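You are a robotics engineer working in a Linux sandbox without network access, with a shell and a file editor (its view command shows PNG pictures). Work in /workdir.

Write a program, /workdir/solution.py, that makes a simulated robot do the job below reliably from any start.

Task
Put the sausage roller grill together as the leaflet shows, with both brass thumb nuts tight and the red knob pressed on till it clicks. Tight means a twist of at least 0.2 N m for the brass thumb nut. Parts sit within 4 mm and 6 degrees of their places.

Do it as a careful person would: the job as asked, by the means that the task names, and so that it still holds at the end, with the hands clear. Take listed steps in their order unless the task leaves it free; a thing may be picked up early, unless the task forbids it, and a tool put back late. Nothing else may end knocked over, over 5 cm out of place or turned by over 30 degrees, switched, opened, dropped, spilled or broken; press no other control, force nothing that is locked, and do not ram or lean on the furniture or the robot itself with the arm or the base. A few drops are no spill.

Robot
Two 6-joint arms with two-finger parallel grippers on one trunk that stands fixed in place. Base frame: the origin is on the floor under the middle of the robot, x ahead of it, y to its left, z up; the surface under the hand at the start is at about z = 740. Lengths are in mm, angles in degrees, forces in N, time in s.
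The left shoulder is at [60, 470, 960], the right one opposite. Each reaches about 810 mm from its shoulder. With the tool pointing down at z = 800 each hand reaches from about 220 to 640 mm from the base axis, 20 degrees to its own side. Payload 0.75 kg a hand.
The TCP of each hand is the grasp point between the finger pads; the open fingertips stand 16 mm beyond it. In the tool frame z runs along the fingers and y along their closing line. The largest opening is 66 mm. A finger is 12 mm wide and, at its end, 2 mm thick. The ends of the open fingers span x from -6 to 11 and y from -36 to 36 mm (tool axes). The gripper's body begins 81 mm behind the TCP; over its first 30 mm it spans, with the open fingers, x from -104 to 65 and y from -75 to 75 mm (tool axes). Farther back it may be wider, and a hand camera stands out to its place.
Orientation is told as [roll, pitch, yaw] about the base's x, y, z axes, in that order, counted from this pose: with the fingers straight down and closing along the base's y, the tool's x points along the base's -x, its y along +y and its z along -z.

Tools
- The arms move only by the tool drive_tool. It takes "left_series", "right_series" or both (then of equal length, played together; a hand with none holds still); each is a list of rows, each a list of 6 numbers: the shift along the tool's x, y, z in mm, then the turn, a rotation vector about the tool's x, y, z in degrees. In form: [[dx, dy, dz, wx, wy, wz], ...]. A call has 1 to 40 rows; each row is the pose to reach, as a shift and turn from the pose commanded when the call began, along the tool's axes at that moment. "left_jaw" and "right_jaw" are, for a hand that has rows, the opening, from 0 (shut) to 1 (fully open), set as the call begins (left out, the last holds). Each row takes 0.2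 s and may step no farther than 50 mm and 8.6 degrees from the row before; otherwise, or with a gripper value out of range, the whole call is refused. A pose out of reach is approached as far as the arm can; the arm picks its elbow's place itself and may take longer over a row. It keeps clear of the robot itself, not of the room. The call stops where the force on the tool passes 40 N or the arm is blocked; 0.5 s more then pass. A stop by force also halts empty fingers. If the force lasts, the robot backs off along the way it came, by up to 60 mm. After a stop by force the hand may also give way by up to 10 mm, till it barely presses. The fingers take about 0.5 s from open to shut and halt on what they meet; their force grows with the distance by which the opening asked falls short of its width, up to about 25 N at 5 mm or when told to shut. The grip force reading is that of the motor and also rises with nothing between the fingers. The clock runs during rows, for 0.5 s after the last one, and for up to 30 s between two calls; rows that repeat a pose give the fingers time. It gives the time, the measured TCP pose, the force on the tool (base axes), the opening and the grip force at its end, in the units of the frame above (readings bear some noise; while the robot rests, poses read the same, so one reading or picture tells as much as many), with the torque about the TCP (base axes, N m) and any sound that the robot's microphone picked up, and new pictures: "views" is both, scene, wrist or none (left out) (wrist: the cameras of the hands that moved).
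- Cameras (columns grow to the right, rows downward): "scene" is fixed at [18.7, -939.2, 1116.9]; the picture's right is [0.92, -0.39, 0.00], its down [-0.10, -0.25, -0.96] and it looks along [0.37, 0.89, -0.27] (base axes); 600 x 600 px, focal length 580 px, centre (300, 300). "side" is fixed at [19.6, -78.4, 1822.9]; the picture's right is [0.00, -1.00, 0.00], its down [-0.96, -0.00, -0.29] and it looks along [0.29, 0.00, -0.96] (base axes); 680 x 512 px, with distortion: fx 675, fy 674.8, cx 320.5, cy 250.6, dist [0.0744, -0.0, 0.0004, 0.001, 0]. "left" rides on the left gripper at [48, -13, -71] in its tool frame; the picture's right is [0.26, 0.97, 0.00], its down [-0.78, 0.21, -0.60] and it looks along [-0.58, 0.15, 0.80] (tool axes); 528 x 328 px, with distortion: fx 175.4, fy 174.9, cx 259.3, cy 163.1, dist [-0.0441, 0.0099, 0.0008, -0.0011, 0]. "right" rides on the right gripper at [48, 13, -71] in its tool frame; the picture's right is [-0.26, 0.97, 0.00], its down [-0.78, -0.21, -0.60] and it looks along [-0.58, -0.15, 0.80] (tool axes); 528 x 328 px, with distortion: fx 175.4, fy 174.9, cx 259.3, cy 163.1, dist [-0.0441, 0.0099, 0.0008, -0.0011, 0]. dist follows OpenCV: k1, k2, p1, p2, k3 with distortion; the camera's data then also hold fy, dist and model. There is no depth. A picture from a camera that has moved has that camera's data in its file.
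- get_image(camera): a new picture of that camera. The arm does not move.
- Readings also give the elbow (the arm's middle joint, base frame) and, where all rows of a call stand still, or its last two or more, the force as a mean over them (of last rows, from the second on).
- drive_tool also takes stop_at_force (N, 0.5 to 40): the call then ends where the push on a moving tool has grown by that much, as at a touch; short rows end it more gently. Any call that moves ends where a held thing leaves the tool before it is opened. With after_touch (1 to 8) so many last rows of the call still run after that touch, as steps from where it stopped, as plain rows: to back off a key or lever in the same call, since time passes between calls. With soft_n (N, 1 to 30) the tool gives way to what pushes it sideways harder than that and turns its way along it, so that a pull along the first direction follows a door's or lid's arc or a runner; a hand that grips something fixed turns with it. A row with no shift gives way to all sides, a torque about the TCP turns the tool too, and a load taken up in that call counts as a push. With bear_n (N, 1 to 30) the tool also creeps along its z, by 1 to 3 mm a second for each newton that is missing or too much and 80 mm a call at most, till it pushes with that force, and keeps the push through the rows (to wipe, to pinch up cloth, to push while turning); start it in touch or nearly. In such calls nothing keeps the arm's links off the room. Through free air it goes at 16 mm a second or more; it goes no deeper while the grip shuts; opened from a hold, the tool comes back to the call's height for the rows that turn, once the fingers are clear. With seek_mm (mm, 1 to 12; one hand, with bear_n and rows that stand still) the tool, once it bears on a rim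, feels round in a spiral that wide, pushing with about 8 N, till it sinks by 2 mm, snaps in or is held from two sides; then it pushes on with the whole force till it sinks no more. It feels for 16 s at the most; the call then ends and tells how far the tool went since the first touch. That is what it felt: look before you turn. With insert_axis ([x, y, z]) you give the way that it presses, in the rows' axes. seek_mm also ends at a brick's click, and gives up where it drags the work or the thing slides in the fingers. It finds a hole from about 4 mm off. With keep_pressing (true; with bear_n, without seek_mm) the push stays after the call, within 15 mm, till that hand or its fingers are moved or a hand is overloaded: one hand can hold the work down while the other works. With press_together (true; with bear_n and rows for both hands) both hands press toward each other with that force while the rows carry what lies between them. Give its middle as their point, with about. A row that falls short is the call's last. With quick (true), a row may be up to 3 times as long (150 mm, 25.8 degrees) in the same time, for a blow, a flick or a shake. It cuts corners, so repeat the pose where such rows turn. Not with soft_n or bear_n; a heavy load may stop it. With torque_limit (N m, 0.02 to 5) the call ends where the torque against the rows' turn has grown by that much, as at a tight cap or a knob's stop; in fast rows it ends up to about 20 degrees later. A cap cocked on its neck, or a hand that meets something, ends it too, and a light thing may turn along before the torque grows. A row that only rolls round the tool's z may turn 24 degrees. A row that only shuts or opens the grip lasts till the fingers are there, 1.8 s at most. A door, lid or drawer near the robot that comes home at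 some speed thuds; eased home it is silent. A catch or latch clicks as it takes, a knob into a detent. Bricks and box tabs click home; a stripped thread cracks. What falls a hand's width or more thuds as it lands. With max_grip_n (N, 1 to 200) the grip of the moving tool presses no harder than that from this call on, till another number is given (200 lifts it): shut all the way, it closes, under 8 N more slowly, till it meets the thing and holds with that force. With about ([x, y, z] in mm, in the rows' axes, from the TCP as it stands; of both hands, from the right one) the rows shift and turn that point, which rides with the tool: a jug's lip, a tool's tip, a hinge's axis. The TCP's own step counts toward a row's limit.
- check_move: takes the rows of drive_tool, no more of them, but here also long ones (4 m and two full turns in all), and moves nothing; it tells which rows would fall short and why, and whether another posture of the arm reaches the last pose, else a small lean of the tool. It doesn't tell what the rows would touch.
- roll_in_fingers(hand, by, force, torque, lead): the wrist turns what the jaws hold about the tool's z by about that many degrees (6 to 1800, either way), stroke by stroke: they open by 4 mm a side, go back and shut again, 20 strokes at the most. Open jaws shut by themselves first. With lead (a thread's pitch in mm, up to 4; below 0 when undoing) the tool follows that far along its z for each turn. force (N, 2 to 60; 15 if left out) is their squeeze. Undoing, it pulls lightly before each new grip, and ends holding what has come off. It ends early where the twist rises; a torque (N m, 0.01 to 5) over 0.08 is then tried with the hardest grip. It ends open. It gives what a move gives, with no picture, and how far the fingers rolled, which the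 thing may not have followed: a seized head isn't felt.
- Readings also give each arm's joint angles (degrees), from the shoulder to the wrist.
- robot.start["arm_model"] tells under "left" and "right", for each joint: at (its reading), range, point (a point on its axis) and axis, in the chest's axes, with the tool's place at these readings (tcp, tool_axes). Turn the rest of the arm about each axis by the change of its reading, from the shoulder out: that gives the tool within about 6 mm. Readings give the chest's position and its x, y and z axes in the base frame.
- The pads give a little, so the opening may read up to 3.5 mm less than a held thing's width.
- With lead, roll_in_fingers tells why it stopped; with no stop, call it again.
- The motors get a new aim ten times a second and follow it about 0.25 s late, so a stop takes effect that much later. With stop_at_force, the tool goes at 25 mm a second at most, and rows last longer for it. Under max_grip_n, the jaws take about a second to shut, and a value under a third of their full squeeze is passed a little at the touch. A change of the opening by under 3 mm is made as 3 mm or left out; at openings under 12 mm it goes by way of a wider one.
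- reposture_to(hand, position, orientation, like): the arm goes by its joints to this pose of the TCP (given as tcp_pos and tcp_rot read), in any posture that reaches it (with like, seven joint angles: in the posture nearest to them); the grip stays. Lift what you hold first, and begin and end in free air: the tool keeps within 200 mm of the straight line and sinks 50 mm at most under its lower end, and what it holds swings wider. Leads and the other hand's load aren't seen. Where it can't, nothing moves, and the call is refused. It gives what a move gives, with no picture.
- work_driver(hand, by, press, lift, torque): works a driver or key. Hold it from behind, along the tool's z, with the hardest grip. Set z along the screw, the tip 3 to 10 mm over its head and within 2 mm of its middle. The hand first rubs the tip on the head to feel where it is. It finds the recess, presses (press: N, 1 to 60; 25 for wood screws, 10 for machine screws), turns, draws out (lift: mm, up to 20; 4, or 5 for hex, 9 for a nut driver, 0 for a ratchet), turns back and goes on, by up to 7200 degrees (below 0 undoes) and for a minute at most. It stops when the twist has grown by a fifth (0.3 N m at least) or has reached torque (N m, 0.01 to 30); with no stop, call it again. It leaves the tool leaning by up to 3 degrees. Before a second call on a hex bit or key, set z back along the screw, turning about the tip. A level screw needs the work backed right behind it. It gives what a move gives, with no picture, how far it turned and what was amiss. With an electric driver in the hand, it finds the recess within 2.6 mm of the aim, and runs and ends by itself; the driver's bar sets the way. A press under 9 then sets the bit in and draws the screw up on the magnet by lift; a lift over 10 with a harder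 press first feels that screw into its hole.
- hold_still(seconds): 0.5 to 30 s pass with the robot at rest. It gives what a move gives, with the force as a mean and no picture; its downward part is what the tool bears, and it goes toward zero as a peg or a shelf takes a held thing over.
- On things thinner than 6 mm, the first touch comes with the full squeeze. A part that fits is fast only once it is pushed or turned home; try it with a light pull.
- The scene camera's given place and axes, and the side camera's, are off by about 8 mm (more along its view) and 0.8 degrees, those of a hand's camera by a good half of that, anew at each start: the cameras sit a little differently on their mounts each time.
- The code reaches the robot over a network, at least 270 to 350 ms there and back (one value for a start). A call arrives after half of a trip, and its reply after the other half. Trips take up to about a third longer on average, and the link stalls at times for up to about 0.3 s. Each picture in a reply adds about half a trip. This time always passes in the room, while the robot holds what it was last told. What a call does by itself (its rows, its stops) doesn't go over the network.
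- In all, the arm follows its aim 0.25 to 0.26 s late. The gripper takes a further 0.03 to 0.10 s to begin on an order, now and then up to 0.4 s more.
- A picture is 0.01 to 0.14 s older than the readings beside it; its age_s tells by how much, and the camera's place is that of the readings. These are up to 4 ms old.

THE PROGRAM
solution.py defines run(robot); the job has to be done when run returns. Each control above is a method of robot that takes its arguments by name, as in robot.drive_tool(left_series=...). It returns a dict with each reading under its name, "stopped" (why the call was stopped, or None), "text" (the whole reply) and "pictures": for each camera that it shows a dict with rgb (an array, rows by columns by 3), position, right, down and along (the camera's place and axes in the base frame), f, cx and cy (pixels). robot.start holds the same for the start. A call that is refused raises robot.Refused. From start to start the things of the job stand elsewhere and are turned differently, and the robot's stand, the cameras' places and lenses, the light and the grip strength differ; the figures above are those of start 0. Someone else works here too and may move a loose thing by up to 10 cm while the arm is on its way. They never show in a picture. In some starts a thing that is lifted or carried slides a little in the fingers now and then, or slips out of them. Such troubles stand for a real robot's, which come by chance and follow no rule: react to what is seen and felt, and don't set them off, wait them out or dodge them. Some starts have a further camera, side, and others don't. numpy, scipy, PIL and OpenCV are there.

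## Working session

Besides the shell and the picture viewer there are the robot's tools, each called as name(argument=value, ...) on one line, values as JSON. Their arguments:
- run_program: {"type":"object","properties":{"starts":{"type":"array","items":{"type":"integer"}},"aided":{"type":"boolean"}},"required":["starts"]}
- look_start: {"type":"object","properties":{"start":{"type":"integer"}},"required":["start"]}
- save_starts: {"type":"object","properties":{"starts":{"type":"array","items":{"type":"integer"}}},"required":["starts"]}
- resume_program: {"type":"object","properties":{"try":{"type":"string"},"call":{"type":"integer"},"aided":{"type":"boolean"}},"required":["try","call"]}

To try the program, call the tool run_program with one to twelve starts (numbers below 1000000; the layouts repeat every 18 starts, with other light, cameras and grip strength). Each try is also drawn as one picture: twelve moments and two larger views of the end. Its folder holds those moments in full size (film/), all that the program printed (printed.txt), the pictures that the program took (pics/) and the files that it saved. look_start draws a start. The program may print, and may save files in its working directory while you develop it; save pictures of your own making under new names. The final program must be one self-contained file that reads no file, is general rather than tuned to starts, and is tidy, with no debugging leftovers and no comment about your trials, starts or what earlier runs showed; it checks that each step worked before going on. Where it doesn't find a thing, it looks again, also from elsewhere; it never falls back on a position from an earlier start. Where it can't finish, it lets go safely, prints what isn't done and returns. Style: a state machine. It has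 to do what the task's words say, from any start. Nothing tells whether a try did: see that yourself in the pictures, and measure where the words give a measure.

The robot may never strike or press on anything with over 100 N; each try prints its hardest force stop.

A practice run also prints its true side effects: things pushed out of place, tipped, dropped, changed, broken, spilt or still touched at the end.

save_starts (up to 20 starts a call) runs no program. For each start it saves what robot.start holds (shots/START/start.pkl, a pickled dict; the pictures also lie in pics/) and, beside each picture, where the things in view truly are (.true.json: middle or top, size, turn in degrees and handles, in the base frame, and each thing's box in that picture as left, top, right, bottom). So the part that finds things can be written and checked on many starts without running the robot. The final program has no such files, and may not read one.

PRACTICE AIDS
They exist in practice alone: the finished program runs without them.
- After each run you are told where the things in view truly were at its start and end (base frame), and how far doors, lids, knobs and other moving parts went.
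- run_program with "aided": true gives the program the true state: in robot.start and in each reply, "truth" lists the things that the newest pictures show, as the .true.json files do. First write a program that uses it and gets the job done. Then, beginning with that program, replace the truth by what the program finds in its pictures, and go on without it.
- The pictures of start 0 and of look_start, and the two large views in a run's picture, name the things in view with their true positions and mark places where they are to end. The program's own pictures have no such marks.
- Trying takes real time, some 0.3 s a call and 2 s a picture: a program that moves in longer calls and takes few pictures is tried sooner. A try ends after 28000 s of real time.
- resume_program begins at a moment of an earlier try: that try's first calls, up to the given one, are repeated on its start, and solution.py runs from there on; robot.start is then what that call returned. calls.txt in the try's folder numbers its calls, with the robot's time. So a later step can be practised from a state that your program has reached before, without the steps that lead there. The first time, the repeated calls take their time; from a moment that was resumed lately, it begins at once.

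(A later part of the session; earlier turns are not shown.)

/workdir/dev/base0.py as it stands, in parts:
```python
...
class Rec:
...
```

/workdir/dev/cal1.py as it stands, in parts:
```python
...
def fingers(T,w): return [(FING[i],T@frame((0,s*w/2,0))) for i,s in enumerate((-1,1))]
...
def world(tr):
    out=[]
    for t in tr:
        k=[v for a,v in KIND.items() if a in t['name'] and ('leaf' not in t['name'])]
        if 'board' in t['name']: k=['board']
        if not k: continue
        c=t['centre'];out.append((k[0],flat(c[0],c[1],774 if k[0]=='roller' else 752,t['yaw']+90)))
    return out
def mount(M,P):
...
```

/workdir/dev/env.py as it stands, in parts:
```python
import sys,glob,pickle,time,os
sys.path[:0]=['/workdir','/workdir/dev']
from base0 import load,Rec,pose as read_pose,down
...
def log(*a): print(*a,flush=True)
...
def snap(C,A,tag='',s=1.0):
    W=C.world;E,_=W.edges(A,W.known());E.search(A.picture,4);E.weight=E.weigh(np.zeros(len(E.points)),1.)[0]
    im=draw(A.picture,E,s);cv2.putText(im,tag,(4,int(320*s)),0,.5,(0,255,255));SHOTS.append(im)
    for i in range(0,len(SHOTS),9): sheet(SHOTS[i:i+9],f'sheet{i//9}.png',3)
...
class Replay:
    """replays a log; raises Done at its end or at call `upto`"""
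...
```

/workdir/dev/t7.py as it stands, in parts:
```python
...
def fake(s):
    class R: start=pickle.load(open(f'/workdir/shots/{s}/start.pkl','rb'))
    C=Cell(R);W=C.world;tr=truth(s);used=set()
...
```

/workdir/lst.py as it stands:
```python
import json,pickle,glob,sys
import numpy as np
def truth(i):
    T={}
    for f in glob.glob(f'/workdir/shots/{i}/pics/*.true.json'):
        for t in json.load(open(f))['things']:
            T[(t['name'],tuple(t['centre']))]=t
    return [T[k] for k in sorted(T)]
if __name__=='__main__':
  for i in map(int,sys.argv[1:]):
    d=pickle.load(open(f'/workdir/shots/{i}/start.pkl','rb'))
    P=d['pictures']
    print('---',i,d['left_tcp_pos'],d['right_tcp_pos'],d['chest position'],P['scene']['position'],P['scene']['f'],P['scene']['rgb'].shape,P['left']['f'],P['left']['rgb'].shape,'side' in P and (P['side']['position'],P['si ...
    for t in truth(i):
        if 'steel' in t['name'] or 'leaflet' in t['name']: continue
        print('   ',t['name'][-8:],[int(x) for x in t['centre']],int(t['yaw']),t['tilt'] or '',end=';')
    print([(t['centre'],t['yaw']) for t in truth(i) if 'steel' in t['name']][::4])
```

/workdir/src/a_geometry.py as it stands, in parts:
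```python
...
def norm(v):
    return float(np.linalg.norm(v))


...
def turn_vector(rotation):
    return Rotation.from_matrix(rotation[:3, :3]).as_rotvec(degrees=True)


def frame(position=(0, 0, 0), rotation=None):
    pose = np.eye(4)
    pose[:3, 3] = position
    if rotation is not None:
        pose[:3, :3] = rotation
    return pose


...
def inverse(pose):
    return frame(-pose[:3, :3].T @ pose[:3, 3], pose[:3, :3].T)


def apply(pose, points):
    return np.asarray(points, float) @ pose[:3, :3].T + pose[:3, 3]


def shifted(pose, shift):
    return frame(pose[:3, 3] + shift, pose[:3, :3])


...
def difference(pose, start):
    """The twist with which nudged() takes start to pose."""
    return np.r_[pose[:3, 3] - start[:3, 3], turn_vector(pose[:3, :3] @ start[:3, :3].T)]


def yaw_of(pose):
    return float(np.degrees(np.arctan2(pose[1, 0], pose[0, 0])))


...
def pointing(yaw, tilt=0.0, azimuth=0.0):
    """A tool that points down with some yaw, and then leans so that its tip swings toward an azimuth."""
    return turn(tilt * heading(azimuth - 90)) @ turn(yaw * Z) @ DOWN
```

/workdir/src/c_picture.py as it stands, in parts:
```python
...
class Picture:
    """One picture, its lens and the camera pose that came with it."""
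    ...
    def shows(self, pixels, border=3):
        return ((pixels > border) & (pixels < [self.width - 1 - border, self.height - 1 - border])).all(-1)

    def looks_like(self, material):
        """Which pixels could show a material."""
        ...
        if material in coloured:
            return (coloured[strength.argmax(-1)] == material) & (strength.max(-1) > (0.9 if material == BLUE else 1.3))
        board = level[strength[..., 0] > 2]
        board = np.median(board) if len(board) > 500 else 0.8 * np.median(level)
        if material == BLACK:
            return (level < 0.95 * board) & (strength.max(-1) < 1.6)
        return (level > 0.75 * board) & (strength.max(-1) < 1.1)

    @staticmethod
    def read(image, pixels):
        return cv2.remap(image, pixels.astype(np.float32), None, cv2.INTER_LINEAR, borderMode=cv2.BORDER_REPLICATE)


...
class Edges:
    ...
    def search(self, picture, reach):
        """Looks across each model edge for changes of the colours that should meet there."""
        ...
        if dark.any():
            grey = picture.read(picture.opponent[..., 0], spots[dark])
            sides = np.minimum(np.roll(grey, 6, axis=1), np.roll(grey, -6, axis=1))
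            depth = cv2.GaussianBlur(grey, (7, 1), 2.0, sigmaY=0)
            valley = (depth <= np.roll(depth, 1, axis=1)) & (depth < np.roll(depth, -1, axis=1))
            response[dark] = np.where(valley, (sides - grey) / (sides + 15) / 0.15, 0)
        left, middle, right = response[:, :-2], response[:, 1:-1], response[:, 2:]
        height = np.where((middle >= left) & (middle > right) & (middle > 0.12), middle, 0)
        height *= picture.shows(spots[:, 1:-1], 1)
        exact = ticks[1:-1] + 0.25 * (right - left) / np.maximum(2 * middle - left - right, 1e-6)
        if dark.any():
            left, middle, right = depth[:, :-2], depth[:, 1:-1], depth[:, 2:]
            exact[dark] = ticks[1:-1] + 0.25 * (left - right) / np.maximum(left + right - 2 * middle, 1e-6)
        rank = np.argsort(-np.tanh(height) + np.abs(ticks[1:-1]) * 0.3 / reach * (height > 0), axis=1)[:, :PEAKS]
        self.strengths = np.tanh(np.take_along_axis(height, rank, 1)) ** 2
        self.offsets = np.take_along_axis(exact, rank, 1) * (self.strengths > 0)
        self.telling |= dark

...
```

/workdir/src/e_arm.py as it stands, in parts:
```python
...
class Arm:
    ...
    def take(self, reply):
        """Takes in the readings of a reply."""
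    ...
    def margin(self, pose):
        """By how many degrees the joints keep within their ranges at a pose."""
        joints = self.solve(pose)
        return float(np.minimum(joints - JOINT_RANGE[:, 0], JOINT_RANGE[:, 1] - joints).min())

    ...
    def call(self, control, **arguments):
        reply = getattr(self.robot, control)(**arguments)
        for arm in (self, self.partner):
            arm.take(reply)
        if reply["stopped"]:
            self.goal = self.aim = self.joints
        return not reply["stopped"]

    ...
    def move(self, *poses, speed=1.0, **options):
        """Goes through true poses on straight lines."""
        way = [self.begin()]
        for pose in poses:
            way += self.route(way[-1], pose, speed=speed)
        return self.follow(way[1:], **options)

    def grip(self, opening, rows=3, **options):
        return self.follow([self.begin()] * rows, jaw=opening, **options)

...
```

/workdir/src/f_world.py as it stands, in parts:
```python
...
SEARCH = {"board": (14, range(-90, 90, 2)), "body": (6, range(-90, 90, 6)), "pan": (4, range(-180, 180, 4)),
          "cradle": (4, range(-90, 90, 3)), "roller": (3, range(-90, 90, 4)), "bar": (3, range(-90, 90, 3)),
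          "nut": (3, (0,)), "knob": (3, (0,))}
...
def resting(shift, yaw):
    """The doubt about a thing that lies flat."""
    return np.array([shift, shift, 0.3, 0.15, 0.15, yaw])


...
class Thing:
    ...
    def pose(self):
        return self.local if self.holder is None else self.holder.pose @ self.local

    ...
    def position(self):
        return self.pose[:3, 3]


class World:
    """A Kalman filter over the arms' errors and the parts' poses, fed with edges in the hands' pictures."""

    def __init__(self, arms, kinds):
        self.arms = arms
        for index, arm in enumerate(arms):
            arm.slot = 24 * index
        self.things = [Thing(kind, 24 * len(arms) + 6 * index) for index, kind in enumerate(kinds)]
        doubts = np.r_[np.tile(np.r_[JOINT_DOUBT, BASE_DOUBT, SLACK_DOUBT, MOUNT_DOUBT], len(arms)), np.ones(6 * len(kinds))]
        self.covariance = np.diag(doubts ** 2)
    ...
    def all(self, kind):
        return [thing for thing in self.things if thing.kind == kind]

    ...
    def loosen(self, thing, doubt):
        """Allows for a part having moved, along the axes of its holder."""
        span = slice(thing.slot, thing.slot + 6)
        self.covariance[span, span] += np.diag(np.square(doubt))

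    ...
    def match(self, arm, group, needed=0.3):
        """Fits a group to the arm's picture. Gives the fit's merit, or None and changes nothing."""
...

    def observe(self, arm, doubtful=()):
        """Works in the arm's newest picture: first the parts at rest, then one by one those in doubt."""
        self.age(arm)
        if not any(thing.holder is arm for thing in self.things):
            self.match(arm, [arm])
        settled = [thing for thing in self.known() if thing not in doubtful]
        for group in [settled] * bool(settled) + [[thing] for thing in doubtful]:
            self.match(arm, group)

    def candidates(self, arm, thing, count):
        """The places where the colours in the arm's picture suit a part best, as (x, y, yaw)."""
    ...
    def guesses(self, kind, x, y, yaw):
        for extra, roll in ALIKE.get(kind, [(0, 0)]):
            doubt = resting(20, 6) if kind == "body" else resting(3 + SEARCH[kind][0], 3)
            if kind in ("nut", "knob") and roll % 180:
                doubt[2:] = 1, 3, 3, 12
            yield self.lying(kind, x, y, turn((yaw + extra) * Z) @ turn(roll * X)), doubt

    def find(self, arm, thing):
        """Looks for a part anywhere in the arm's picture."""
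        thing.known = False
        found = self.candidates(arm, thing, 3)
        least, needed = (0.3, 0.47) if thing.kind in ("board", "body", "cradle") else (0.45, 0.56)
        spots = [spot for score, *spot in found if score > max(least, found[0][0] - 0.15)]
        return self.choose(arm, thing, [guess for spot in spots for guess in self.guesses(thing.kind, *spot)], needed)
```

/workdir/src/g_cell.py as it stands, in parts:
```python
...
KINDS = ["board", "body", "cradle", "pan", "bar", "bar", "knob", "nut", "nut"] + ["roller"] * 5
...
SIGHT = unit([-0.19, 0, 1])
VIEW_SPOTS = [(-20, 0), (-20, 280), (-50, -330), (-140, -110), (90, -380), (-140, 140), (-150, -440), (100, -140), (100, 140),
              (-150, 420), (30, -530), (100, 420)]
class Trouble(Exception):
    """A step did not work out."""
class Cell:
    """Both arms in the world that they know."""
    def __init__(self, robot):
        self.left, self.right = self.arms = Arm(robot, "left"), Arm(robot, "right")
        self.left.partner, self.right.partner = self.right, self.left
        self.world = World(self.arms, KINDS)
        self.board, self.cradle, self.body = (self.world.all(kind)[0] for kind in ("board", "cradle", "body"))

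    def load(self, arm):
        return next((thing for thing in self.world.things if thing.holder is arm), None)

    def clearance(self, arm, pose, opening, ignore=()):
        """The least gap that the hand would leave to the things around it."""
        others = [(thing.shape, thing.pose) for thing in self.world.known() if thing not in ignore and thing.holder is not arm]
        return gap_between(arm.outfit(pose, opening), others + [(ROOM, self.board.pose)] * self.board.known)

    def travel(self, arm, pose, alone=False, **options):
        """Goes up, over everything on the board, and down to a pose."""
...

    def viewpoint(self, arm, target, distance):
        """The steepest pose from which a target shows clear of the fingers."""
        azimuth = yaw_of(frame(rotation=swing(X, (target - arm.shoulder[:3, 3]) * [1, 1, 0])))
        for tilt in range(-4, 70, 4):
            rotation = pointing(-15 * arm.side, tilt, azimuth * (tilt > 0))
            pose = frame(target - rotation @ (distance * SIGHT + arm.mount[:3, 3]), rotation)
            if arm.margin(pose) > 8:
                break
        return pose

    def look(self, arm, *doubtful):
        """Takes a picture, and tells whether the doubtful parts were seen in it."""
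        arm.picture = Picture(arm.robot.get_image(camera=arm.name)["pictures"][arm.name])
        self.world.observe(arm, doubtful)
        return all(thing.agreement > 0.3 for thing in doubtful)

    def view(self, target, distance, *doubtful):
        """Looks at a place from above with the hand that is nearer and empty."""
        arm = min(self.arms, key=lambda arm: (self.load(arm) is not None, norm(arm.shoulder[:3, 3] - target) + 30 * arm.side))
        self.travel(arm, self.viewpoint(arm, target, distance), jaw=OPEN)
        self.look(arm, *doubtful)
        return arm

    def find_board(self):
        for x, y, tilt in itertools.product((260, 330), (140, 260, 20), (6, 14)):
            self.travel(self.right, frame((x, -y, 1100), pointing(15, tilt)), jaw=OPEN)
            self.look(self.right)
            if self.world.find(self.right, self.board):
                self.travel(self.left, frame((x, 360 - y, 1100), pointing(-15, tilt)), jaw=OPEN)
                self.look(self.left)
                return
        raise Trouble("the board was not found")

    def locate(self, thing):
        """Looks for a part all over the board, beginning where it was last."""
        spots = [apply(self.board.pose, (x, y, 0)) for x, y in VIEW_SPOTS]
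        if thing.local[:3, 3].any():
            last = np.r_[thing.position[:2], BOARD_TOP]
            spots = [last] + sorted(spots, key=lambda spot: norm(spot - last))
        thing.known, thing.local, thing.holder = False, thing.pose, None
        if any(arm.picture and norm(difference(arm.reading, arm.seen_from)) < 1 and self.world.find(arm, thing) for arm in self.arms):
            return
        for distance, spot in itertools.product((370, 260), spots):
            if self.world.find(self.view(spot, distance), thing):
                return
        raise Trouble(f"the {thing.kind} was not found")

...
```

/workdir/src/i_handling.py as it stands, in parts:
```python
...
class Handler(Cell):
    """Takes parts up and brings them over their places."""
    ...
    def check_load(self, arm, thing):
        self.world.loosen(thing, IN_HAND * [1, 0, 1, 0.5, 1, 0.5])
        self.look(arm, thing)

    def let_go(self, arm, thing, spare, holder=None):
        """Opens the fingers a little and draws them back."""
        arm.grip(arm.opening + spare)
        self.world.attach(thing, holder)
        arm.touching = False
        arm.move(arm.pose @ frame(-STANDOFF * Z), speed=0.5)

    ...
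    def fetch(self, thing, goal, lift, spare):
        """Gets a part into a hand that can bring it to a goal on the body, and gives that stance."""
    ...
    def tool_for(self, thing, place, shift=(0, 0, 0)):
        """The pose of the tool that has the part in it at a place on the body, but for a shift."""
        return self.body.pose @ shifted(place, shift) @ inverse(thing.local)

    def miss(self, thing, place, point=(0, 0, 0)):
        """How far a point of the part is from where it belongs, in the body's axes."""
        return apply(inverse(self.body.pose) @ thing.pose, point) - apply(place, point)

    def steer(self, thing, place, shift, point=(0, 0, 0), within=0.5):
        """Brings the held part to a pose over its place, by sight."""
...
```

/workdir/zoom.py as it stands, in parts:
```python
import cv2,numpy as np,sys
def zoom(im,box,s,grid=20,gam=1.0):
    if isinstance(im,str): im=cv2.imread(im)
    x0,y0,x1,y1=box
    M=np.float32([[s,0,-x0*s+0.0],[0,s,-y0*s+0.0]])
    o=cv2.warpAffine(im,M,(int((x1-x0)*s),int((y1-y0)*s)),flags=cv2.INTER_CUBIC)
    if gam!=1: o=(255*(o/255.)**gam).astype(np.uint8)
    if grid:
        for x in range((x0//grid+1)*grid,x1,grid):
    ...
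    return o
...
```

View /workdir/tmp/sheet0.png

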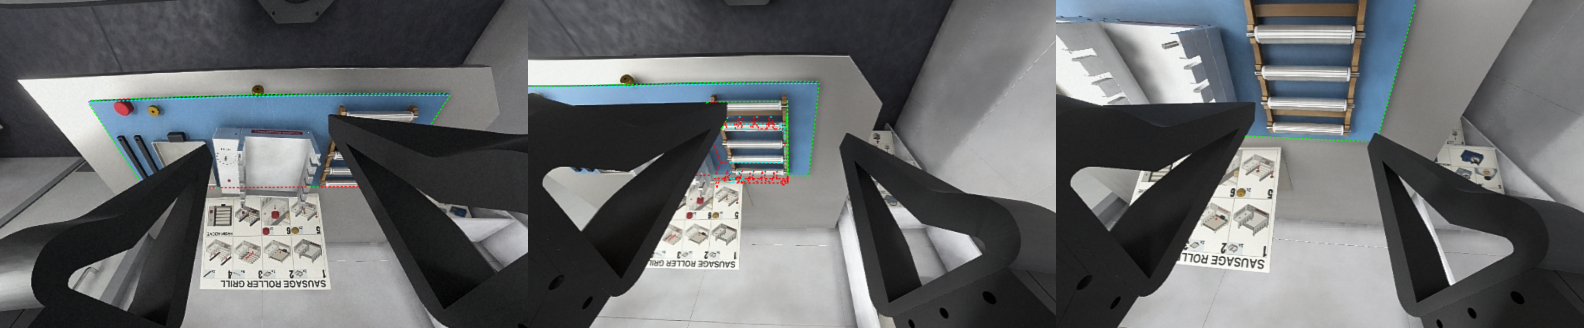

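```bash
cd /workdir && python3 - <<'EOF'
p='src/g_cell.py';s=open(p).read()
a=s.index('    def locate(self')
s=s[:a]+'''    def spot(self, arm, thing):
        """Looks for a part in the arm's picture, and for a large one again from right above it."""
        found = self.world.find(arm, thing)
        if found and thing in (self.body, self.cradle):
            thing.known = False
            found = self.world.find(self.view(thing.position + 20 * Z, 360), thing)
        return found

    def locate(self, thing):
        """Looks for a part all over the board, beginning where it was last."""
        spots = [apply(self.board.pose, (x, y, 0)) for x, y in VIEW_SPOTS]
        if thing.local[:3, 3].any():
            last = np.r_[thing.position[:2], BOARD_TOP]
            spots = [last] + sorted(spots, key=lambda spot: norm(spot - last))
        thing.known, thing.local, thing.holder = False, thing.pose, None
        if thing is not self.body and self.spot(self.looker, thing):
            return
        for distance, spot in itertools.product((370, 260), spots):
            if self.spot(self.view(spot, distance), thing):
                return
        raise Trouble(f"the {thing.kind} was not found")

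    def survey(self):
        self.find_board()
        self.locate(self.cradle)
        for roller, seat in zip(self.world.all("roller"), SEATS):
            self.world.put(roller, seat, (0.5, 2, 0.3, 0.3, 0.3, 0.5), self.cradle)
        for thing in self.world.things:
            if not thing.known:
                self.locate(thing)
'''
s=s.replace('''        self.world.observe(arm, doubtful)
''','''        self.world.observe(arm, doubtful)
        self.looker = arm
''')
s=s.replace('''        self.world = World(self.arms, KINDS)
''','''        self.world, self.looker = World(self.arms, KINDS), None
''')
open(p,'w').write(s)
EOF
```

```text
(no output)
```

run_program(starts=[16])

```text
start 16: the program ran to its end; ended at 264 s after 146 calls; force stops 0; side effects: none; picture: runs/016_start16/film.png
truly, at the start (base frame, mm): roller grill body middle [534.0, -161.0, 818.0], turned -93.0 degrees; grease pan middle [548.0, -395.0, 762.0], turned -90.0 degrees; steel roller middle [395.0, 115.0, 774.0], turned -90.0 degrees; steel roller middle [453.0, 115.0, 774.0], turned -90.0 degrees; steel roller middle [511.0, 115.0, 774.0], turned -90.0 degrees; steel roller middle [569.0, 115.0, 774.0], turned -90.0 degrees; steel roller middle [627.0, 115.0, 774.0], turned -90.0 degrees; black keeper bar middle [550.0, -512.0, 757.0], turned -90.0 degrees; black keeper bar middle [550.0, -562.0, 757.0], turned -90.0 degrees; brass thumb nut middle [341.0, -169.0, 752.0], turned -151.0 degrees; brass thumb nut middle [376.0, -427.0, 760.0], turned -146.0 degrees; red heat knob middle [365.0, -501.0, 763.0], turned 44.0 degrees; roller cradle middle [510.0, 115.0, 764.0], turned -90.0 degrees; blue prep board middle [510.0, -160.0, 746.0],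 turned -90.0 degrees
truly, at the end (base frame, mm): roller grill body middle [534.0, -161.0, 818.0], turned -93.0 degrees; grease pan middle [548.0, -395.0, 762.0], turned -90.0 degrees; steel roller middle [602.0, -133.0, 836.0], turned -93.0 degrees; steel roller middle [570.0, -130.0, 836.0], turned -93.0 degrees; steel roller middle [536.0, -128.0, 836.0], turned -93.0 degrees; steel roller middle [569.0, 115.0, 774.0], turned -90.0 degrees; steel roller middle [627.0, 115.0, 774.0], turned -90.0 degrees; black keeper bar middle [550.0, -512.0, 757.0], turned -90.0 degrees; black keeper bar middle [550.0, -562.0, 757.0], turned -90.0 degrees; brass thumb nut middle [341.0, -169.0, 752.0], turned -151.0 degrees; brass thumb nut middle [376.0, -427.0, 760.0], turned -146.0 degrees; red heat knob middle [365.0, -501.0, 763.0], turned 44.0 degrees; blue prep board middle [510.0, -160.0, 746.0], turned -90.0 degrees; roller grill leaflet middle [817.0, -166.0, 873.0], turned -86.0 degrees; roller cradle middle [510.0, 115.0, 764.0], turned -90.0 degrees
survey 47.5
plan roller [('r', 28, [0.0, 1.0, 11.0]), ('r', 22, [0.0, 1.0, 11.0])]
local [ 0.1 -0.1 -0.8 -0.4  0.  -0.1] 24.3
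  steer [ 1.2 -3.8  4.5] [ 0.1 -0.1 -0.4] 0.64/36 0.72/48
  steer [0.2 1.4 0.8] [ 0.3  0.3 -0.2] 0.65/36 0.71/48
  steer [-0.1  0.3  0.5] [-0.2 -0.2  0.2] 0.61/36 0.70/48
  low 22 [ 0.2  0.6 24.6] [ 0.3  0.4 24.7] [ 0.3 -0.2 -0.3] [4. 3. 1.]
  low 0 [-0.2  0.1  2. ] [0.1 0.1 1.9] [ 0.   0.1 -0.2] [1. 1. 2.]
  end [-0.3  0.  -0. ] 0.690711778928696 94.0
plan roller [('l', 20, [-0.0, -16.0, 9.0]), ('l', 48, [-0.0, -16.0, 9.0]), ('r', 46, [-0.0, -15.0, 9.0]), ('r', 14, [-0.0, -15.0, 9.0])]
local [-0.   0.3  0.2 -0.1 -0.  -0.1] 24.2
  steer [-0.4 -1.1  0.4] [ 0.3  1.  -0.2] 0.61/48 0.75/111
  steer [-1.3 -1.3 -4.2] [-0.3  0.4 -0.3] 0.60/48 0.76/102
  steer [-0.3 -0.1  0.1] [-0.2 -0.  -0.4] 0.59/46 0.77/108
  low 22 [ 0.2  0.9 26.2] [ 0.3  0.8 26.3] [ 0.  -0.1  0.3] [2. 1. 2.]
  low 0 [-0.2 -0.   0.4] [-0.1 -0.1  0.6] [-0.  0. -0.] [1. 0. 3.]
  end [ 0.2  0.  -0.4] 0.7413864816618928 177.4
plan roller [('l', 20, [-0.0, -16.0, 9.0]), ('l', 48, [-0.0, -16.0, 9.0]), ('r', 46, [-0.0, -15.0, 9.0]), ('r', 14, [-0.0, -15.0, 9.0])]
local [-0.  -0.9  0.9 -0.1  0.  -0. ] 24.2
  steer [-3.3 -1.5 -3.8] [-0.6  1.1 -0.1] 0.60/46 0.74/115
  steer [1.  0.5 0.7] [-0.1 -0.4  0.1] 0.59/46 0.75/114
  steer [-0.5 -0.3 -0.7] [-0.3 -0.1  0.2] 0.58/45 0.76/111
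  steer [ 0.3 -0.3  0.9] [-0.1 -0.1  0.2] 0.60/45 0.76/110
  low 22 [-0.7 -1.1 23.1] [-0.5 -1.1 23.4] [ 0.1 -0.  -0.2] [1. 2. 2.]
  low 0 [0.2 0.8 0.1] [0.2 0.8 0.5] [0.  0.3 0.1] [2. 0. 2.]
  end [-0.6 -0.  -0.5] 0.7431965311212919 263.4
```

View /workdir/runs/016_start16/sheet0.png

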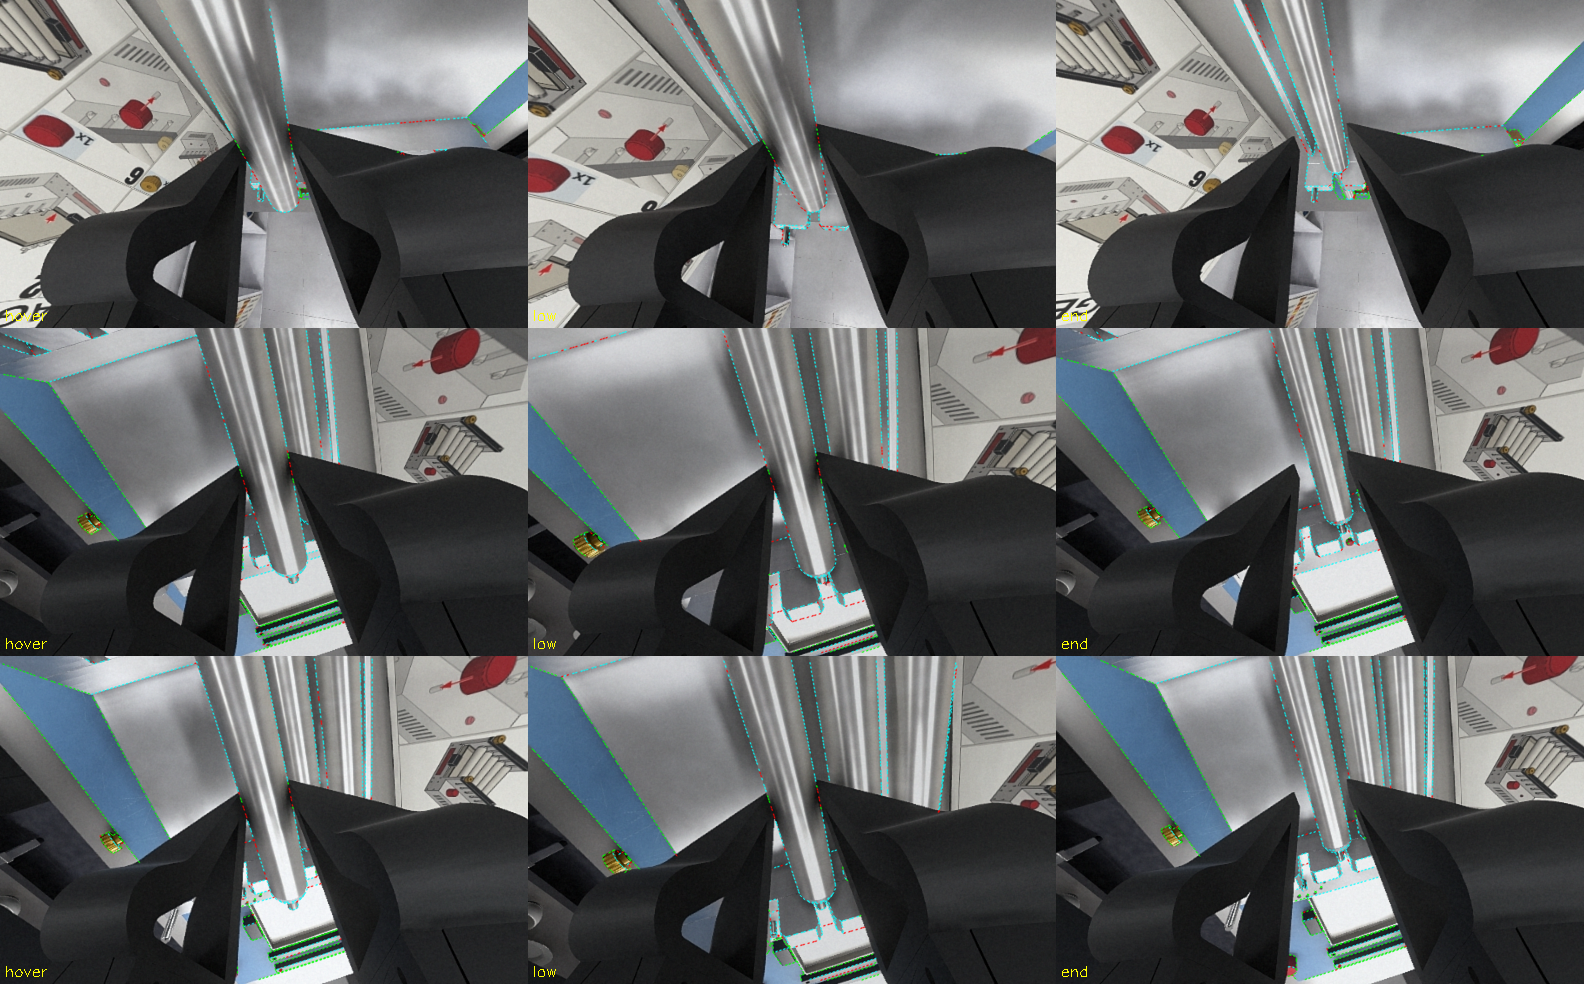

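```bash
cd /workdir
cat > solution.py <<'EOF'
import sys;sys.path.insert(0,'/workdir/dev')
from env import *
def run(robot):
    robot=Rec(robot)
    C=Handler(robot);L,R=C.arms;W=C.world;B=C.body
    C.survey();print('survey',R.reply['t'])
    def low(t,st,hs,pt=(0,0,0)):
        A=st.arm
        for h in hs:
            A.move(C.tool_for(t,st.place,(0,0,h)),speed=.12);a=C.miss(t,st.place,pt);C.check_load(A,t);print('  low',h,a.round(1),C.miss(t,st.place,pt).round(1),turn_vector(inverse(B.pose)@t.pose@inverse(st.place)).round(1),A.force.round())
        snap(C,A,'low')
    def up(t,st,h):
        A=st.arm;C.travel(A,C.tool_for(t,st.place,(0,0,h)));C.check_load(A,t);print('local',difference(inverse(t.local),st.grip.pose).round(1),A.opening)
    def end(t,st,sp):
        A=st.arm;C.let_go(A,t,sp,B);W.loosen(t,(1,1,2,1,1,1));C.look(A,t);print('  end',C.miss(t,st.place).round(1),t.agreement,A.reply['t']);snap(C,A,'end')
    t=W.all('pan')[0];st=C.fetch(t,frame((-5,32.5,46)),70,6)
    up(t,st,92);C.steer(t,st.place,(0,0,68));low(t,st,(50,0));end(t,st,8)
    t=W.all('bar')[0];st=C.fetch(t,frame((0,-52.5,108)),32,8);pt=apply(inverse(st.place),(-90,-52.5,108))
    up(t,st,32);C.steer(t,st.place,(0,0,27),pt,.4);low(t,st,(17,0),pt);end(t,st,8)
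    t=min(W.all('nut'),key=lambda n:n.position[1]);st=C.fetch(t,frame((-90,-52.5,118.5)),22,8)
    up(t,st,22);C.steer(t,st.place,(0,0,16),within=.4);low(t,st,(9,))
    for i in range(3):
        R.call('roll_in_fingers',hand='right',by=540,lead=1.5,torque=.3);print(R.reply['text'].split('left_tcp')[0],R.reply['text'].split('\n')[-1],(inverse(B.pose)@R.pose)[:3,3],R.opening)
    C.look(R);snap(C,R,'rolled');R.move(shifted(R.pose,50*Z))
    W.put(t,st.place,(1,1,5,1,1,1),B);C.look(R,t);print(C.miss(t,st.place));snap(C,R,'nut')
    t=W.all('knob')[0];st=C.fetch(t,frame((-45.3,-95,61)),22,8)
    up(t,st,22);C.steer(t,st.place,(0,0,16),within=.4);low(t,st,(8,0))
    R.grip(0,bear_n=22);print(R.reply['text'].split('left_tcp')[0],R.reply['text'].split('\n')[-1]);end(t,st,8)
EOF
```

```text
(no output)
```

run_program(starts=[15])

```text
start 15: the program crashed; ended at 226 s after 80 calls; force stops 0; side effects: none; picture: runs/017_start15/film.png
truly, at the start (base frame, mm): roller grill body middle [470.0, -111.0, 818.0], turned -90.0 degrees; grease pan middle [498.0, -345.0, 762.0], turned -90.0 degrees; steel roller middle [345.0, 165.0, 774.0], turned -90.0 degrees; steel roller middle [403.0, 165.0, 774.0], turned -90.0 degrees; steel roller middle [461.0, 165.0, 774.0], turned -90.0 degrees; steel roller middle [519.0, 165.0, 774.0], turned -90.0 degrees; steel roller middle [577.0, 165.0, 774.0], turned -90.0 degrees; black keeper bar middle [500.0, -462.0, 757.0], turned -90.0 degrees; black keeper bar middle [500.0, -512.0, 757.0], turned -90.0 degrees; brass thumb nut middle [306.0, -206.0, 760.0], turned -54.0 degrees; brass thumb nut middle [339.0, -498.0, 760.0], turned -157.0 degrees; red heat knob middle [320.0, -426.0, 763.0],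 turned -163.0 degrees; roller cradle middle [460.0, 165.0, 764.0], turned -90.0 degrees; blue prep board middle [460.0, -110.0, 746.0], turned -90.0 degrees
truly, at the end (base frame, mm): roller grill body middle [470.0, -111.0, 818.0], turned -90.0 degrees; grease pan middle [498.0, -345.0, 762.0], turned -90.0 degrees; steel roller middle [345.0, 165.0, 774.0], turned -90.0 degrees; steel roller middle [403.0, 165.0, 774.0], turned -90.0 degrees; steel roller middle [461.0, 165.0, 774.0], turned -90.0 degrees; steel roller middle [519.0, 165.0, 774.0], turned -90.0 degrees; steel roller middle [577.0, 165.0, 774.0], turned -90.0 degrees; black keeper bar middle [500.0, -462.0, 757.0], turned -90.0 degrees; black keeper bar middle [500.0, -512.0, 757.0], turned -90.0 degrees; brass thumb nut middle [306.0, -206.0, 760.0], turned -54.0 degrees; brass thumb nut middle [339.0, -498.0, 760.0], turned -157.0 degrees; red heat knob middle [320.0, -426.0, 763.0], turned -163.0 degrees; roller cradle middle [460.0, 165.0, 764.0], turned -90.0 degrees
Traceback (most recent call last):
  File "solution.py", line 6, in run
    C.survey();print('survey',R.reply['t'])
    ~~~~~~~~^^
  File "/workdir/src/g_cell.py", line 117, in survey
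    self.locate(thing)
    ~~~~~~~~~~~^^^^^^^
  File "/workdir/src/g_cell.py", line 108, in locate
    raise Trouble(f"the {thing.kind} was not found")
env.Trouble: the body was not found
```

```bash
cd /workdir/dev && cat > t8.py <<'EOF'
from env import *
C=Cell(Replay(sys.argv[1],int(sys.argv[2])));W=C.world
f0=W.find
def f(a,t):
    t.known=False;c=W.candidates(a,t,3)
    r=f0(a,t);print(a.name,t.kind,r,t.position,round(yaw_of(t.pose)),round(t.agreement,2),t.seen,np.array(c).round(2).tolist());snap(C,a);return r
W.find=f
os.chdir('../tmp')
try: C.survey()
except Exception as e: print(e)
EOF
python3 t8.py 017 14
```

```text
right board True [438.66  12.52 752.  ] 1 0.65 251.0 [[0.45, 416.0, -28.0, 0.0], [0.42, 420.0, -64.0, 0.0], [0.39, 420.0, 16.0, 0.0]]
left cradle True [448.3  152.23 752.02] -1 0.53 253.0 [[0.9, 448.0, 152.0, 0.0], [0.82, 388.0, 148.0, -3.0], [0.79, 448.0, 180.0, -3.0]]
left cradle True [449.36 150.69 752.02] -1 0.64 318.25 [[0.84, 448.0, 152.0, 0.0], [0.77, 504.0, 152.0, 0.0], [0.7, 448.0, 124.0, 3.0]]
right body True [ 442.5  -121.84  751.99] -1 0.5 133.5 [[0.57, 416.0, -120.0, -18.0], [0.51, 444.0, -104.0, -72.0], [0.5, 444.0, -132.0, -24.0]]
right body False [ 442.47 -121.86  751.99] -1 0.5 133.5 [[0.52, 460.0, -92.0, 0.0], [0.47, 480.0, -120.0, -90.0], [0.42, 460.0, -60.0, 0.0]]
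right body True [ 457.18 -100.55  752.02] -2 0.5 202.0 [[0.54, 456.0, -96.0, 0.0], [0.41, 460.0, -124.0, 84.0], [0.39, 488.0, -120.0, -72.0]]
15 drive_tool
```

View /workdir/tmp/sheet0.png

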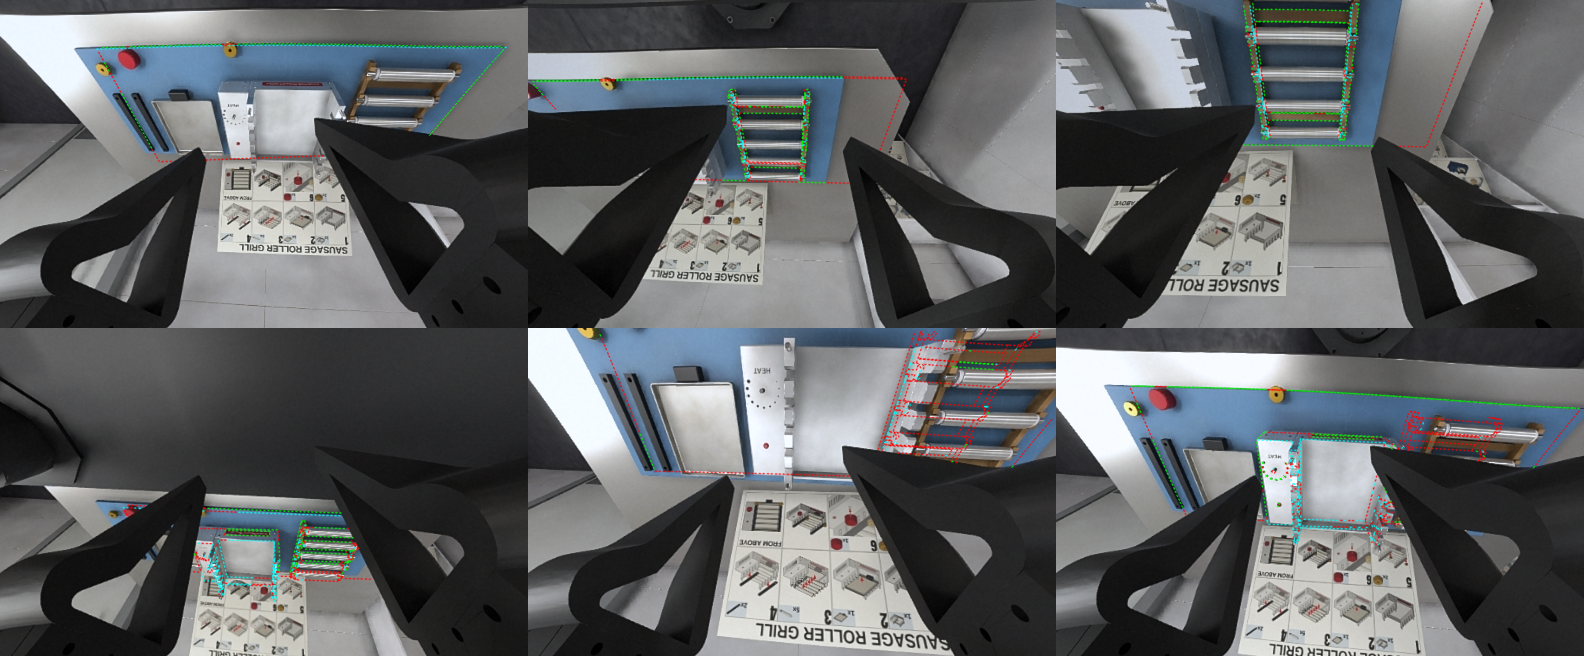

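```bash
cd /workdir && python3 - <<'EOF'
p='src/c_picture.py';s=open(p).read()
s=s.replace('''    @staticmethod
    def read(image''','''    @functools.cached_property
    def beyond_board(self):
        """One for the pixels that do not lie well inside the outline of the board's blue."""
        blue = cv2.morphologyEx(self.looks_like(BLUE).astype(np.uint8), cv2.MORPH_OPEN, np.ones((3, 3)))
        _, labels, stats, _ = cv2.connectedComponentsWithStats(blue)
        areas, inside = np.r_[0, stats[1:, cv2.CC_STAT_AREA]], np.zeros(blue.shape, np.float32)
        for label in np.flatnonzero(areas > max(150, areas.max() / 8)):
            cv2.fillConvexPoly(inside, cv2.convexHull(cv2.findNonZero((labels == label).astype(np.uint8))), 1)
        return 1 - cv2.erode(inside, np.ones((9, 9)))

    @staticmethod
    def read(image''')
s=s.replace('''        height *= picture.shows(spots[:, 1:-1], 1)
''','''        height *= picture.shows(spots[:, 1:-1], 1)
        border = (np.minimum(ahead, behind) == NOTHING) & (np.maximum(ahead, behind) == BLUE)
        if reach > 6 and border.any():
            height[border] *= picture.read(picture.beyond_board, spots[border, 1:-1])
''')
open(p,'w').write(s)
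p='src/f_world.py';s=open(p).read()
s=s.replace('''            doubt = resting(20, 6) if kind == "body" else resting(3 + SEARCH[kind][0], 3)''','''            doubt = resting(20, 6) if kind in ("board", "body") else resting(3 + SEARCH[kind][0], 3)''')
open(p,'w').write(s)
EOF
cd dev; cat > t9.py <<'EOF'
from env import *
from lst import truth
import re
def test(start,reps,s,tag):
    class R: pass
    R.start=start;C=Cell(R);W=C.world;o=''
    tb=[t for t in truth(s%18) if 'board' in t['name']][0]
    for (r,pic),A in zip(reps,(C.right,C.left)):
        A.take(r);A.picture=Picture(pic[A.name]);W.observe(A)
        if not C.board.known: W.find(A,C.board)
        o+=f' {A.name[0]} {C.board.known*C.board.agreement:.2f} {(C.board.position-tb["centre"])[:2].round()}'
    print(tag,o)
for f in sorted(glob.glob('../runs/01[2-7]*/log.pkl')):
    L=load(f);ii=[i for i,l in enumerate(L) if l[0]=='get_image'][:2]
    test(L[0][2],[([l for l in L[:i] if l[0]!='get_image'][-1][2],L[i][2]['pictures']) for i in ii],int(re.search(r'start(\d+)',f)[1]),f[8:20])
for s in range(18):
    st=pickle.load(open(f'/workdir/shots/{s}/start.pkl','rb'));test(st,[(st,st['pictures'])]*2,s,f'shot{s}')
EOF
python3 t9.py
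```

```text
012_start0/l  r 0.76 [-7.  4.] l 0.81 [-4.  3.]
012_start11/  r 0.75 [2. 8.] l 0.71 [3. 0.]
012_start16/  r 0.66 [-3. 26.] l 0.72 [ 3. 16.]
012_start3/l  r 0.69 [5. 8.] l 0.74 [2. 5.]
012_start4/l  r 0.70 [-2. 28.] l 0.69 [ 0. 14.]
013_start6/l  r 0.70 [-8. 24.] l 0.74 [-6.  5.]
014_start6/l  r 0.70 [-8. 28.] l 0.75 [-6.  9.]
015_start16/  r 0.66 [-4. 26.] l 0.73 [ 3. 14.]
016_start16/  r 0.66 [-2. 30.] l 0.73 [ 4. 17.]
017_start15/  r 0.69 [-4. 20.] l 0.71 [3. 9.]
shot0  r 0.00 [-410.   60.] l 0.00 [-410.   60.]
shot1  r 0.66 [-1. -0.] l 0.70 [ 4. -1.]
shot2  r 0.72 [-13.  31.] l 0.82 [-3. 16.]
shot3  r 0.70 [  5. -34.] l 0.83 [  2. -16.]
shot4  r 0.00 [-451.  111.] l 0.71 [ 1. 14.]
shot5  r 0.72 [-4. 23.] l 0.67 [-6. 11.]
shot6  r 0.68 [-2. 23.] l 0.75 [-4.  7.]
shot7  r 0.71 [-3. -3.] l 0.70 [ 1. -4.]
shot8  r 0.68 [-4. -5.] l 0.84 [-6. -3.]
shot9  r 0.65 [  1. -34.] l 0.80 [ -5. -21.]
shot10  r 0.66 [-17.   8.] l 0.70 [-9. -2.]
shot11  r 0.64 [ -0. -40.] l 0.70 [ -2. -26.]
shot12  r 0.68 [-2.  3.] l 0.76 [-1.  2.]
shot13  r 0.61 [-2. 19.] l 0.83 [-1.  3.]
shot14  r 0.66 [-4. -7.] l 0.79 [-5. -7.]
shot15  r 0.00 [-460.  110.] l 0.48 [ -5. 308.]
shot16  r 0.68 [-4. 19.] l 0.73 [1. 9.]
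shot17  r 0.66 [ 11. -40.] l 0.76 [ 12. -19.]
```

```bash
cd /workdir && python3 - <<'EOF'
p='src/g_cell.py';s=open(p).read()
a=s.index('    def viewpoint(');b=s.index('    def view(self')
s=s[:a]+'''    def viewpoint(self, arm, target, distance):
        """A pose, as steep as may be, from which a target shows clear of the fingers."""
        away = target - arm.shoulder[:3, 3]
        ways = sorted(itertools.product(range(-4, 57, 4), (1, 0.85, 0.7)), key=lambda way: way[0] - 100 * way[1])
        for tilt, share in ways:
            rotation = pointing(-15 * arm.side, tilt, np.arctan2(away[1], away[0]) / RAD)
            pose = frame(target - rotation @ (share * distance * SIGHT + arm.mount[:3, 3]), rotation)
            if arm.margin(pose) > 8 and self.clearance(arm, pose, OPEN) > 15:
                return pose
        return None

    def look(self, arm, *doubtful, needed=0.3):
        """Takes a picture, and tells whether the doubtful parts were seen in it."""
        arm.picture, self.looker = Picture(arm.robot.get_image(camera=arm.name)["pictures"][arm.name]), arm
        self.world.observe(arm, doubtful, needed)
        return all(thing.agreement > needed for thing in doubtful)

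'''+s[b:]
a=s.index('    def view(self');b=s.index('    def spot(self')
s=s[:a]+'''    def view(self, target, distance, *doubtful):
        """Looks at a place from above with the hand that is nearer, and tells whether it could."""
        for arm in sorted(self.arms, key=lambda arm: norm(arm.shoulder[:3, 3] - target) + 30 * arm.side):
            pose = None if self.load(arm) else self.viewpoint(arm, target, distance)
            if pose is not None:
                self.travel(arm, pose, jaw=OPEN)
                return self.look(arm, *doubtful)
        return False

    def find_board(self):
        """Has each hand in turn look over the whole board, which shows how its arm is set."""
        for arm in (self.right, self.left):
            for x, y, tilt in itertools.product((260, 320), (170, 280, 60), (6, 13)):
                self.travel(arm, frame((x, y * arm.side, 1100), pointing(-15 * arm.side, tilt)), jaw=OPEN)
                if self.look(arm, self.board, needed=0.58) if self.board.known else self.look(arm) and self.spot(self.board):
                    break
            else:
                raise Trouble("the board was not found")

'''+s[b:]
a=s.index('    def spot(self');b=s.index('    def locate(self')
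s=s[:a]+'''    def spot(self, thing):
        """Looks for a part in the newest picture, and for a large one again from right above it."""
        found = self.world.find(self.looker, thing)
        if found and thing in (self.body, self.cradle):
            thing.known = False
            found = self.view(thing.position + 20 * Z, 360) and self.world.find(self.looker, thing)
        return found

'''+s[b:]
s=s.replace("self.spot(self.looker, thing)","self.spot(thing)").replace("if self.spot(self.view(spot, distance), thing):","if self.view(spot, distance) and self.spot(thing):")
open(p,'w').write(s)
p='src/f_world.py';s=open(p).read()
s=s.replace('''    def observe(self, arm, doubtful=()):''','''    def observe(self, arm, doubtful=(), needed=0.3):''')
s=s.replace('''        for group in [settled] * bool(settled) + [[thing] for thing in doubtful]:
            self.match(arm, group)''','''        if settled:
            self.match(arm, settled)
        for thing in doubtful:
            self.match(arm, [thing], needed)''')
s=s.replace('''least, needed = (0.3, 0.47) if thing.kind in ("board", "body", "cradle") else (0.45, 0.56)''','''least, needed = 0.3 if thing.kind in ("board", "body") else 0.45, 0.47 if thing.kind in ("body", "cradle") else 0.56''')
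open(p,'w').write(s)
EOF
```

```text
(no output)
```

run_program(starts=[15])

```text
start 15: the program ran to its end; ended at 480 s after 171 calls; force stops 0; side effects: none; picture: runs/018_start15/film.png
truly, at the start (base frame, mm): roller grill body middle [470.0, -111.0, 818.0], turned -90.0 degrees; grease pan middle [498.0, -345.0, 762.0], turned -90.0 degrees; steel roller middle [345.0, 165.0, 774.0], turned -90.0 degrees; steel roller middle [403.0, 165.0, 774.0], turned -90.0 degrees; steel roller middle [461.0, 165.0, 774.0], turned -90.0 degrees; steel roller middle [519.0, 165.0, 774.0], turned -90.0 degrees; steel roller middle [577.0, 165.0, 774.0], turned -90.0 degrees; black keeper bar middle [500.0, -462.0, 757.0], turned -90.0 degrees; black keeper bar middle [500.0, -512.0, 757.0], turned -90.0 degrees; brass thumb nut middle [306.0, -206.0, 760.0], turned -54.0 degrees; brass thumb nut middle [339.0, -498.0, 760.0], turned -157.0 degrees; red heat knob middle [320.0, -426.0, 763.0], turned -163.0 degrees; roller cradle middle [460.0, 165.0, 764.0], turned -90.0 degrees; blue prep board middle [460.0, -110.0, 746.0], turned -90.0 degrees
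truly, at the end (base frame, mm): roller grill body middle [470.0, -110.0, 818.0], turned -90.0 degrees; grease pan middle [455.0, -78.0, 808.0], turned -91.0 degrees; steel roller middle [345.0, 165.0, 774.0], turned -90.0 degrees; steel roller middle [403.0, 165.0, 774.0], turned -90.0 degrees; steel roller middle [461.0, 165.0, 774.0], turned -90.0 degrees; steel roller middle [519.0, 165.0, 774.0], turned -90.0 degrees; steel roller middle [577.0, 165.0, 774.0], turned -90.0 degrees; black keeper bar middle [469.0, -162.0, 865.0], turned -90.0 degrees; black keeper bar middle [500.0, -512.0, 757.0], turned -90.0 degrees; brass thumb nut middle [306.0, -206.0, 760.0], turned -54.0 degrees; brass thumb nut middle [380.0, -163.0, 884.0], turned -128.0 degrees; red heat knob middle [425.0, -205.0, 826.0], turned -60.0 degrees; blue prep board middle [460.0, -110.0, 746.0], turned -90.0 degrees; roller grill leaflet middle [741.0, -72.0, 873.0], turned -88.0 degrees; roller cradle middle [460.0, 165.0, 764.0], turned -90.0 degrees
survey 44.9
plan pan [('r', 0, [-105.0, 3.0, 20.0]), ('r', 0, [-105.0, 3.0, 20.0])]
local [-0.1  0.4 -0.   0.6 -0.2  0. ] 26.5
  steer [-1.3  3.  28.5] [ 0.3 -0.8  0.2] 0.67/109 0.66/84
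  steer [0.4 0.4 0.7] [0.  0.  0.3] 0.64/109 0.68/98
  steer [ 0.1  0.3 -0.1] [ 0.  -0.   0.3] 0.68/106 0.66/97
  low 50 [-0.3 -0.4 50.3] [-0.2 -0.3 50.4] [-0.3  0.3  0. ] [-0.  0.  2.]
  low 0 [ 0.5 -0.4  2.2] [ 0.7 -0.4  1.7] [-0.3 -0.1 -0.1] [0. 0. 3.]
  end [ 1.   0.4 -0.2] 0.7719465796565723 83.8
plan bar [('r', 0, [3.0, 0.0, 18.0]), ('r', 0, [3.0, 0.0, 18.0])]
local [ 1.3  0.1  0.8  0.5 -0.4  0. ] 15.0
  steer [0.7 3.  8.7] [-0.7 -0.2 -0.4] 0.82/122 0.69/199
  steer [0.9 0.2 1. ] [-0.  -0.1  0.1] 0.81/125 0.69/196
  steer [-1.1  0.3 -1.9] [-0.5  0.4 -0.6] 0.81/129 0.70/202
  steer [-0.3 -0.3 -1.1] [-0.7  0.4  0.3] 0.80/130 0.70/209
  low 17 [ 0.4  0.4 17.2] [ 0.7  0.2 17.7] [-0.3 -0.  -0.2] [2. 1. 2.]
  low 0 [-0.4  0.5  1.5] [-0.2  0.3  1.8] [-0.6  0.2  0.1] [1. 1. 4.]
  end [-0.6  0.6  1.4] 0.7986275066261865 147.9
plan nut [('r', 30, [-8.0, 0.0, 16.0]), ('r', 60, [-8.0, 0.0, 16.0]), ('r', 0, [0.0, 0.0, 20.0]), ('r', 0, [0.0, 0.0, 20.0])]
plan nut [('r', 0, [0.0, 0.0, 20.0]), ('r', 0, [0.0, 0.0, 20.0])]
local [ 1.7  0.3 -0.1 -0.4  0.9 -0. ] 25.4
  steer [-3.5  3.9 10.4] [ 0.9 -0.9  0.7] 0.58/54 0.63/161
  steer [-1.5  0.4  0.4] [0.1 0.  0.5] 0.57/55 0.62/151
  steer [-0.   0.7  0.5] [ 0.5 -0.5 -0. ] 0.58/55 0.61/158
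  steer [ 1.1  0.1 -0.1] [-0.1 -0.1  0.4] 0.59/55 0.61/156
  low 9 [ 0.9  1.4 11.6] [ 0.9  1.2 11.6] [ 0.7 -0.8 -0.2] [0. 0. 3.]
t: 332.9
 strokes: 5 [-91.26 -44.27 135.3 ] 66.0
t: 369.6
 stopped: the arm has no room for the strokes [-87.4  -44.46 137.28] 23.4
t: 434.4
 strokes: 3 [-84.77 -48.46 117.84] 65.7
[-0.2  -0.35  4.17]
plan knob [('r', 0, [1.0, 0.0, 23.0]), ('r', 0, [1.0, 0.0, 23.0])]
local [ 0.8  0.2  0.6 -0.1  0.4  0. ] 34.1
  steer [0.1 2.1 6.4] [-0.4 -0.1  0.4] 0.78/64 0.65/274
  steer [0.1 0.6 1.2] [-0.2 -0.2  0.2] 0.78/64 0.64/274
  steer [-0.4 -0.2  0.1] [-0.2 -0.1  0.4] 0.78/64 0.63/276
  steer [-0.1  0.2 -0.3] [-0.1  0.   0.3] 0.78/64 0.65/272
  low 8 [-0.2 -0.3  9.6] [-0.  -0.4  9.7] [-0.  -0.1 -0.2] [1. 0. 3.]
  low 0 [ 0.6 -0.   1.8] [0.6 0.  1.7] [ 0.1 -0.1 -0.1] [0. 1. 5.]
t: 476.4
 heard: snap
  end [ 0.4  0.7 -2.2] 0.7933938481991402 479.4
```

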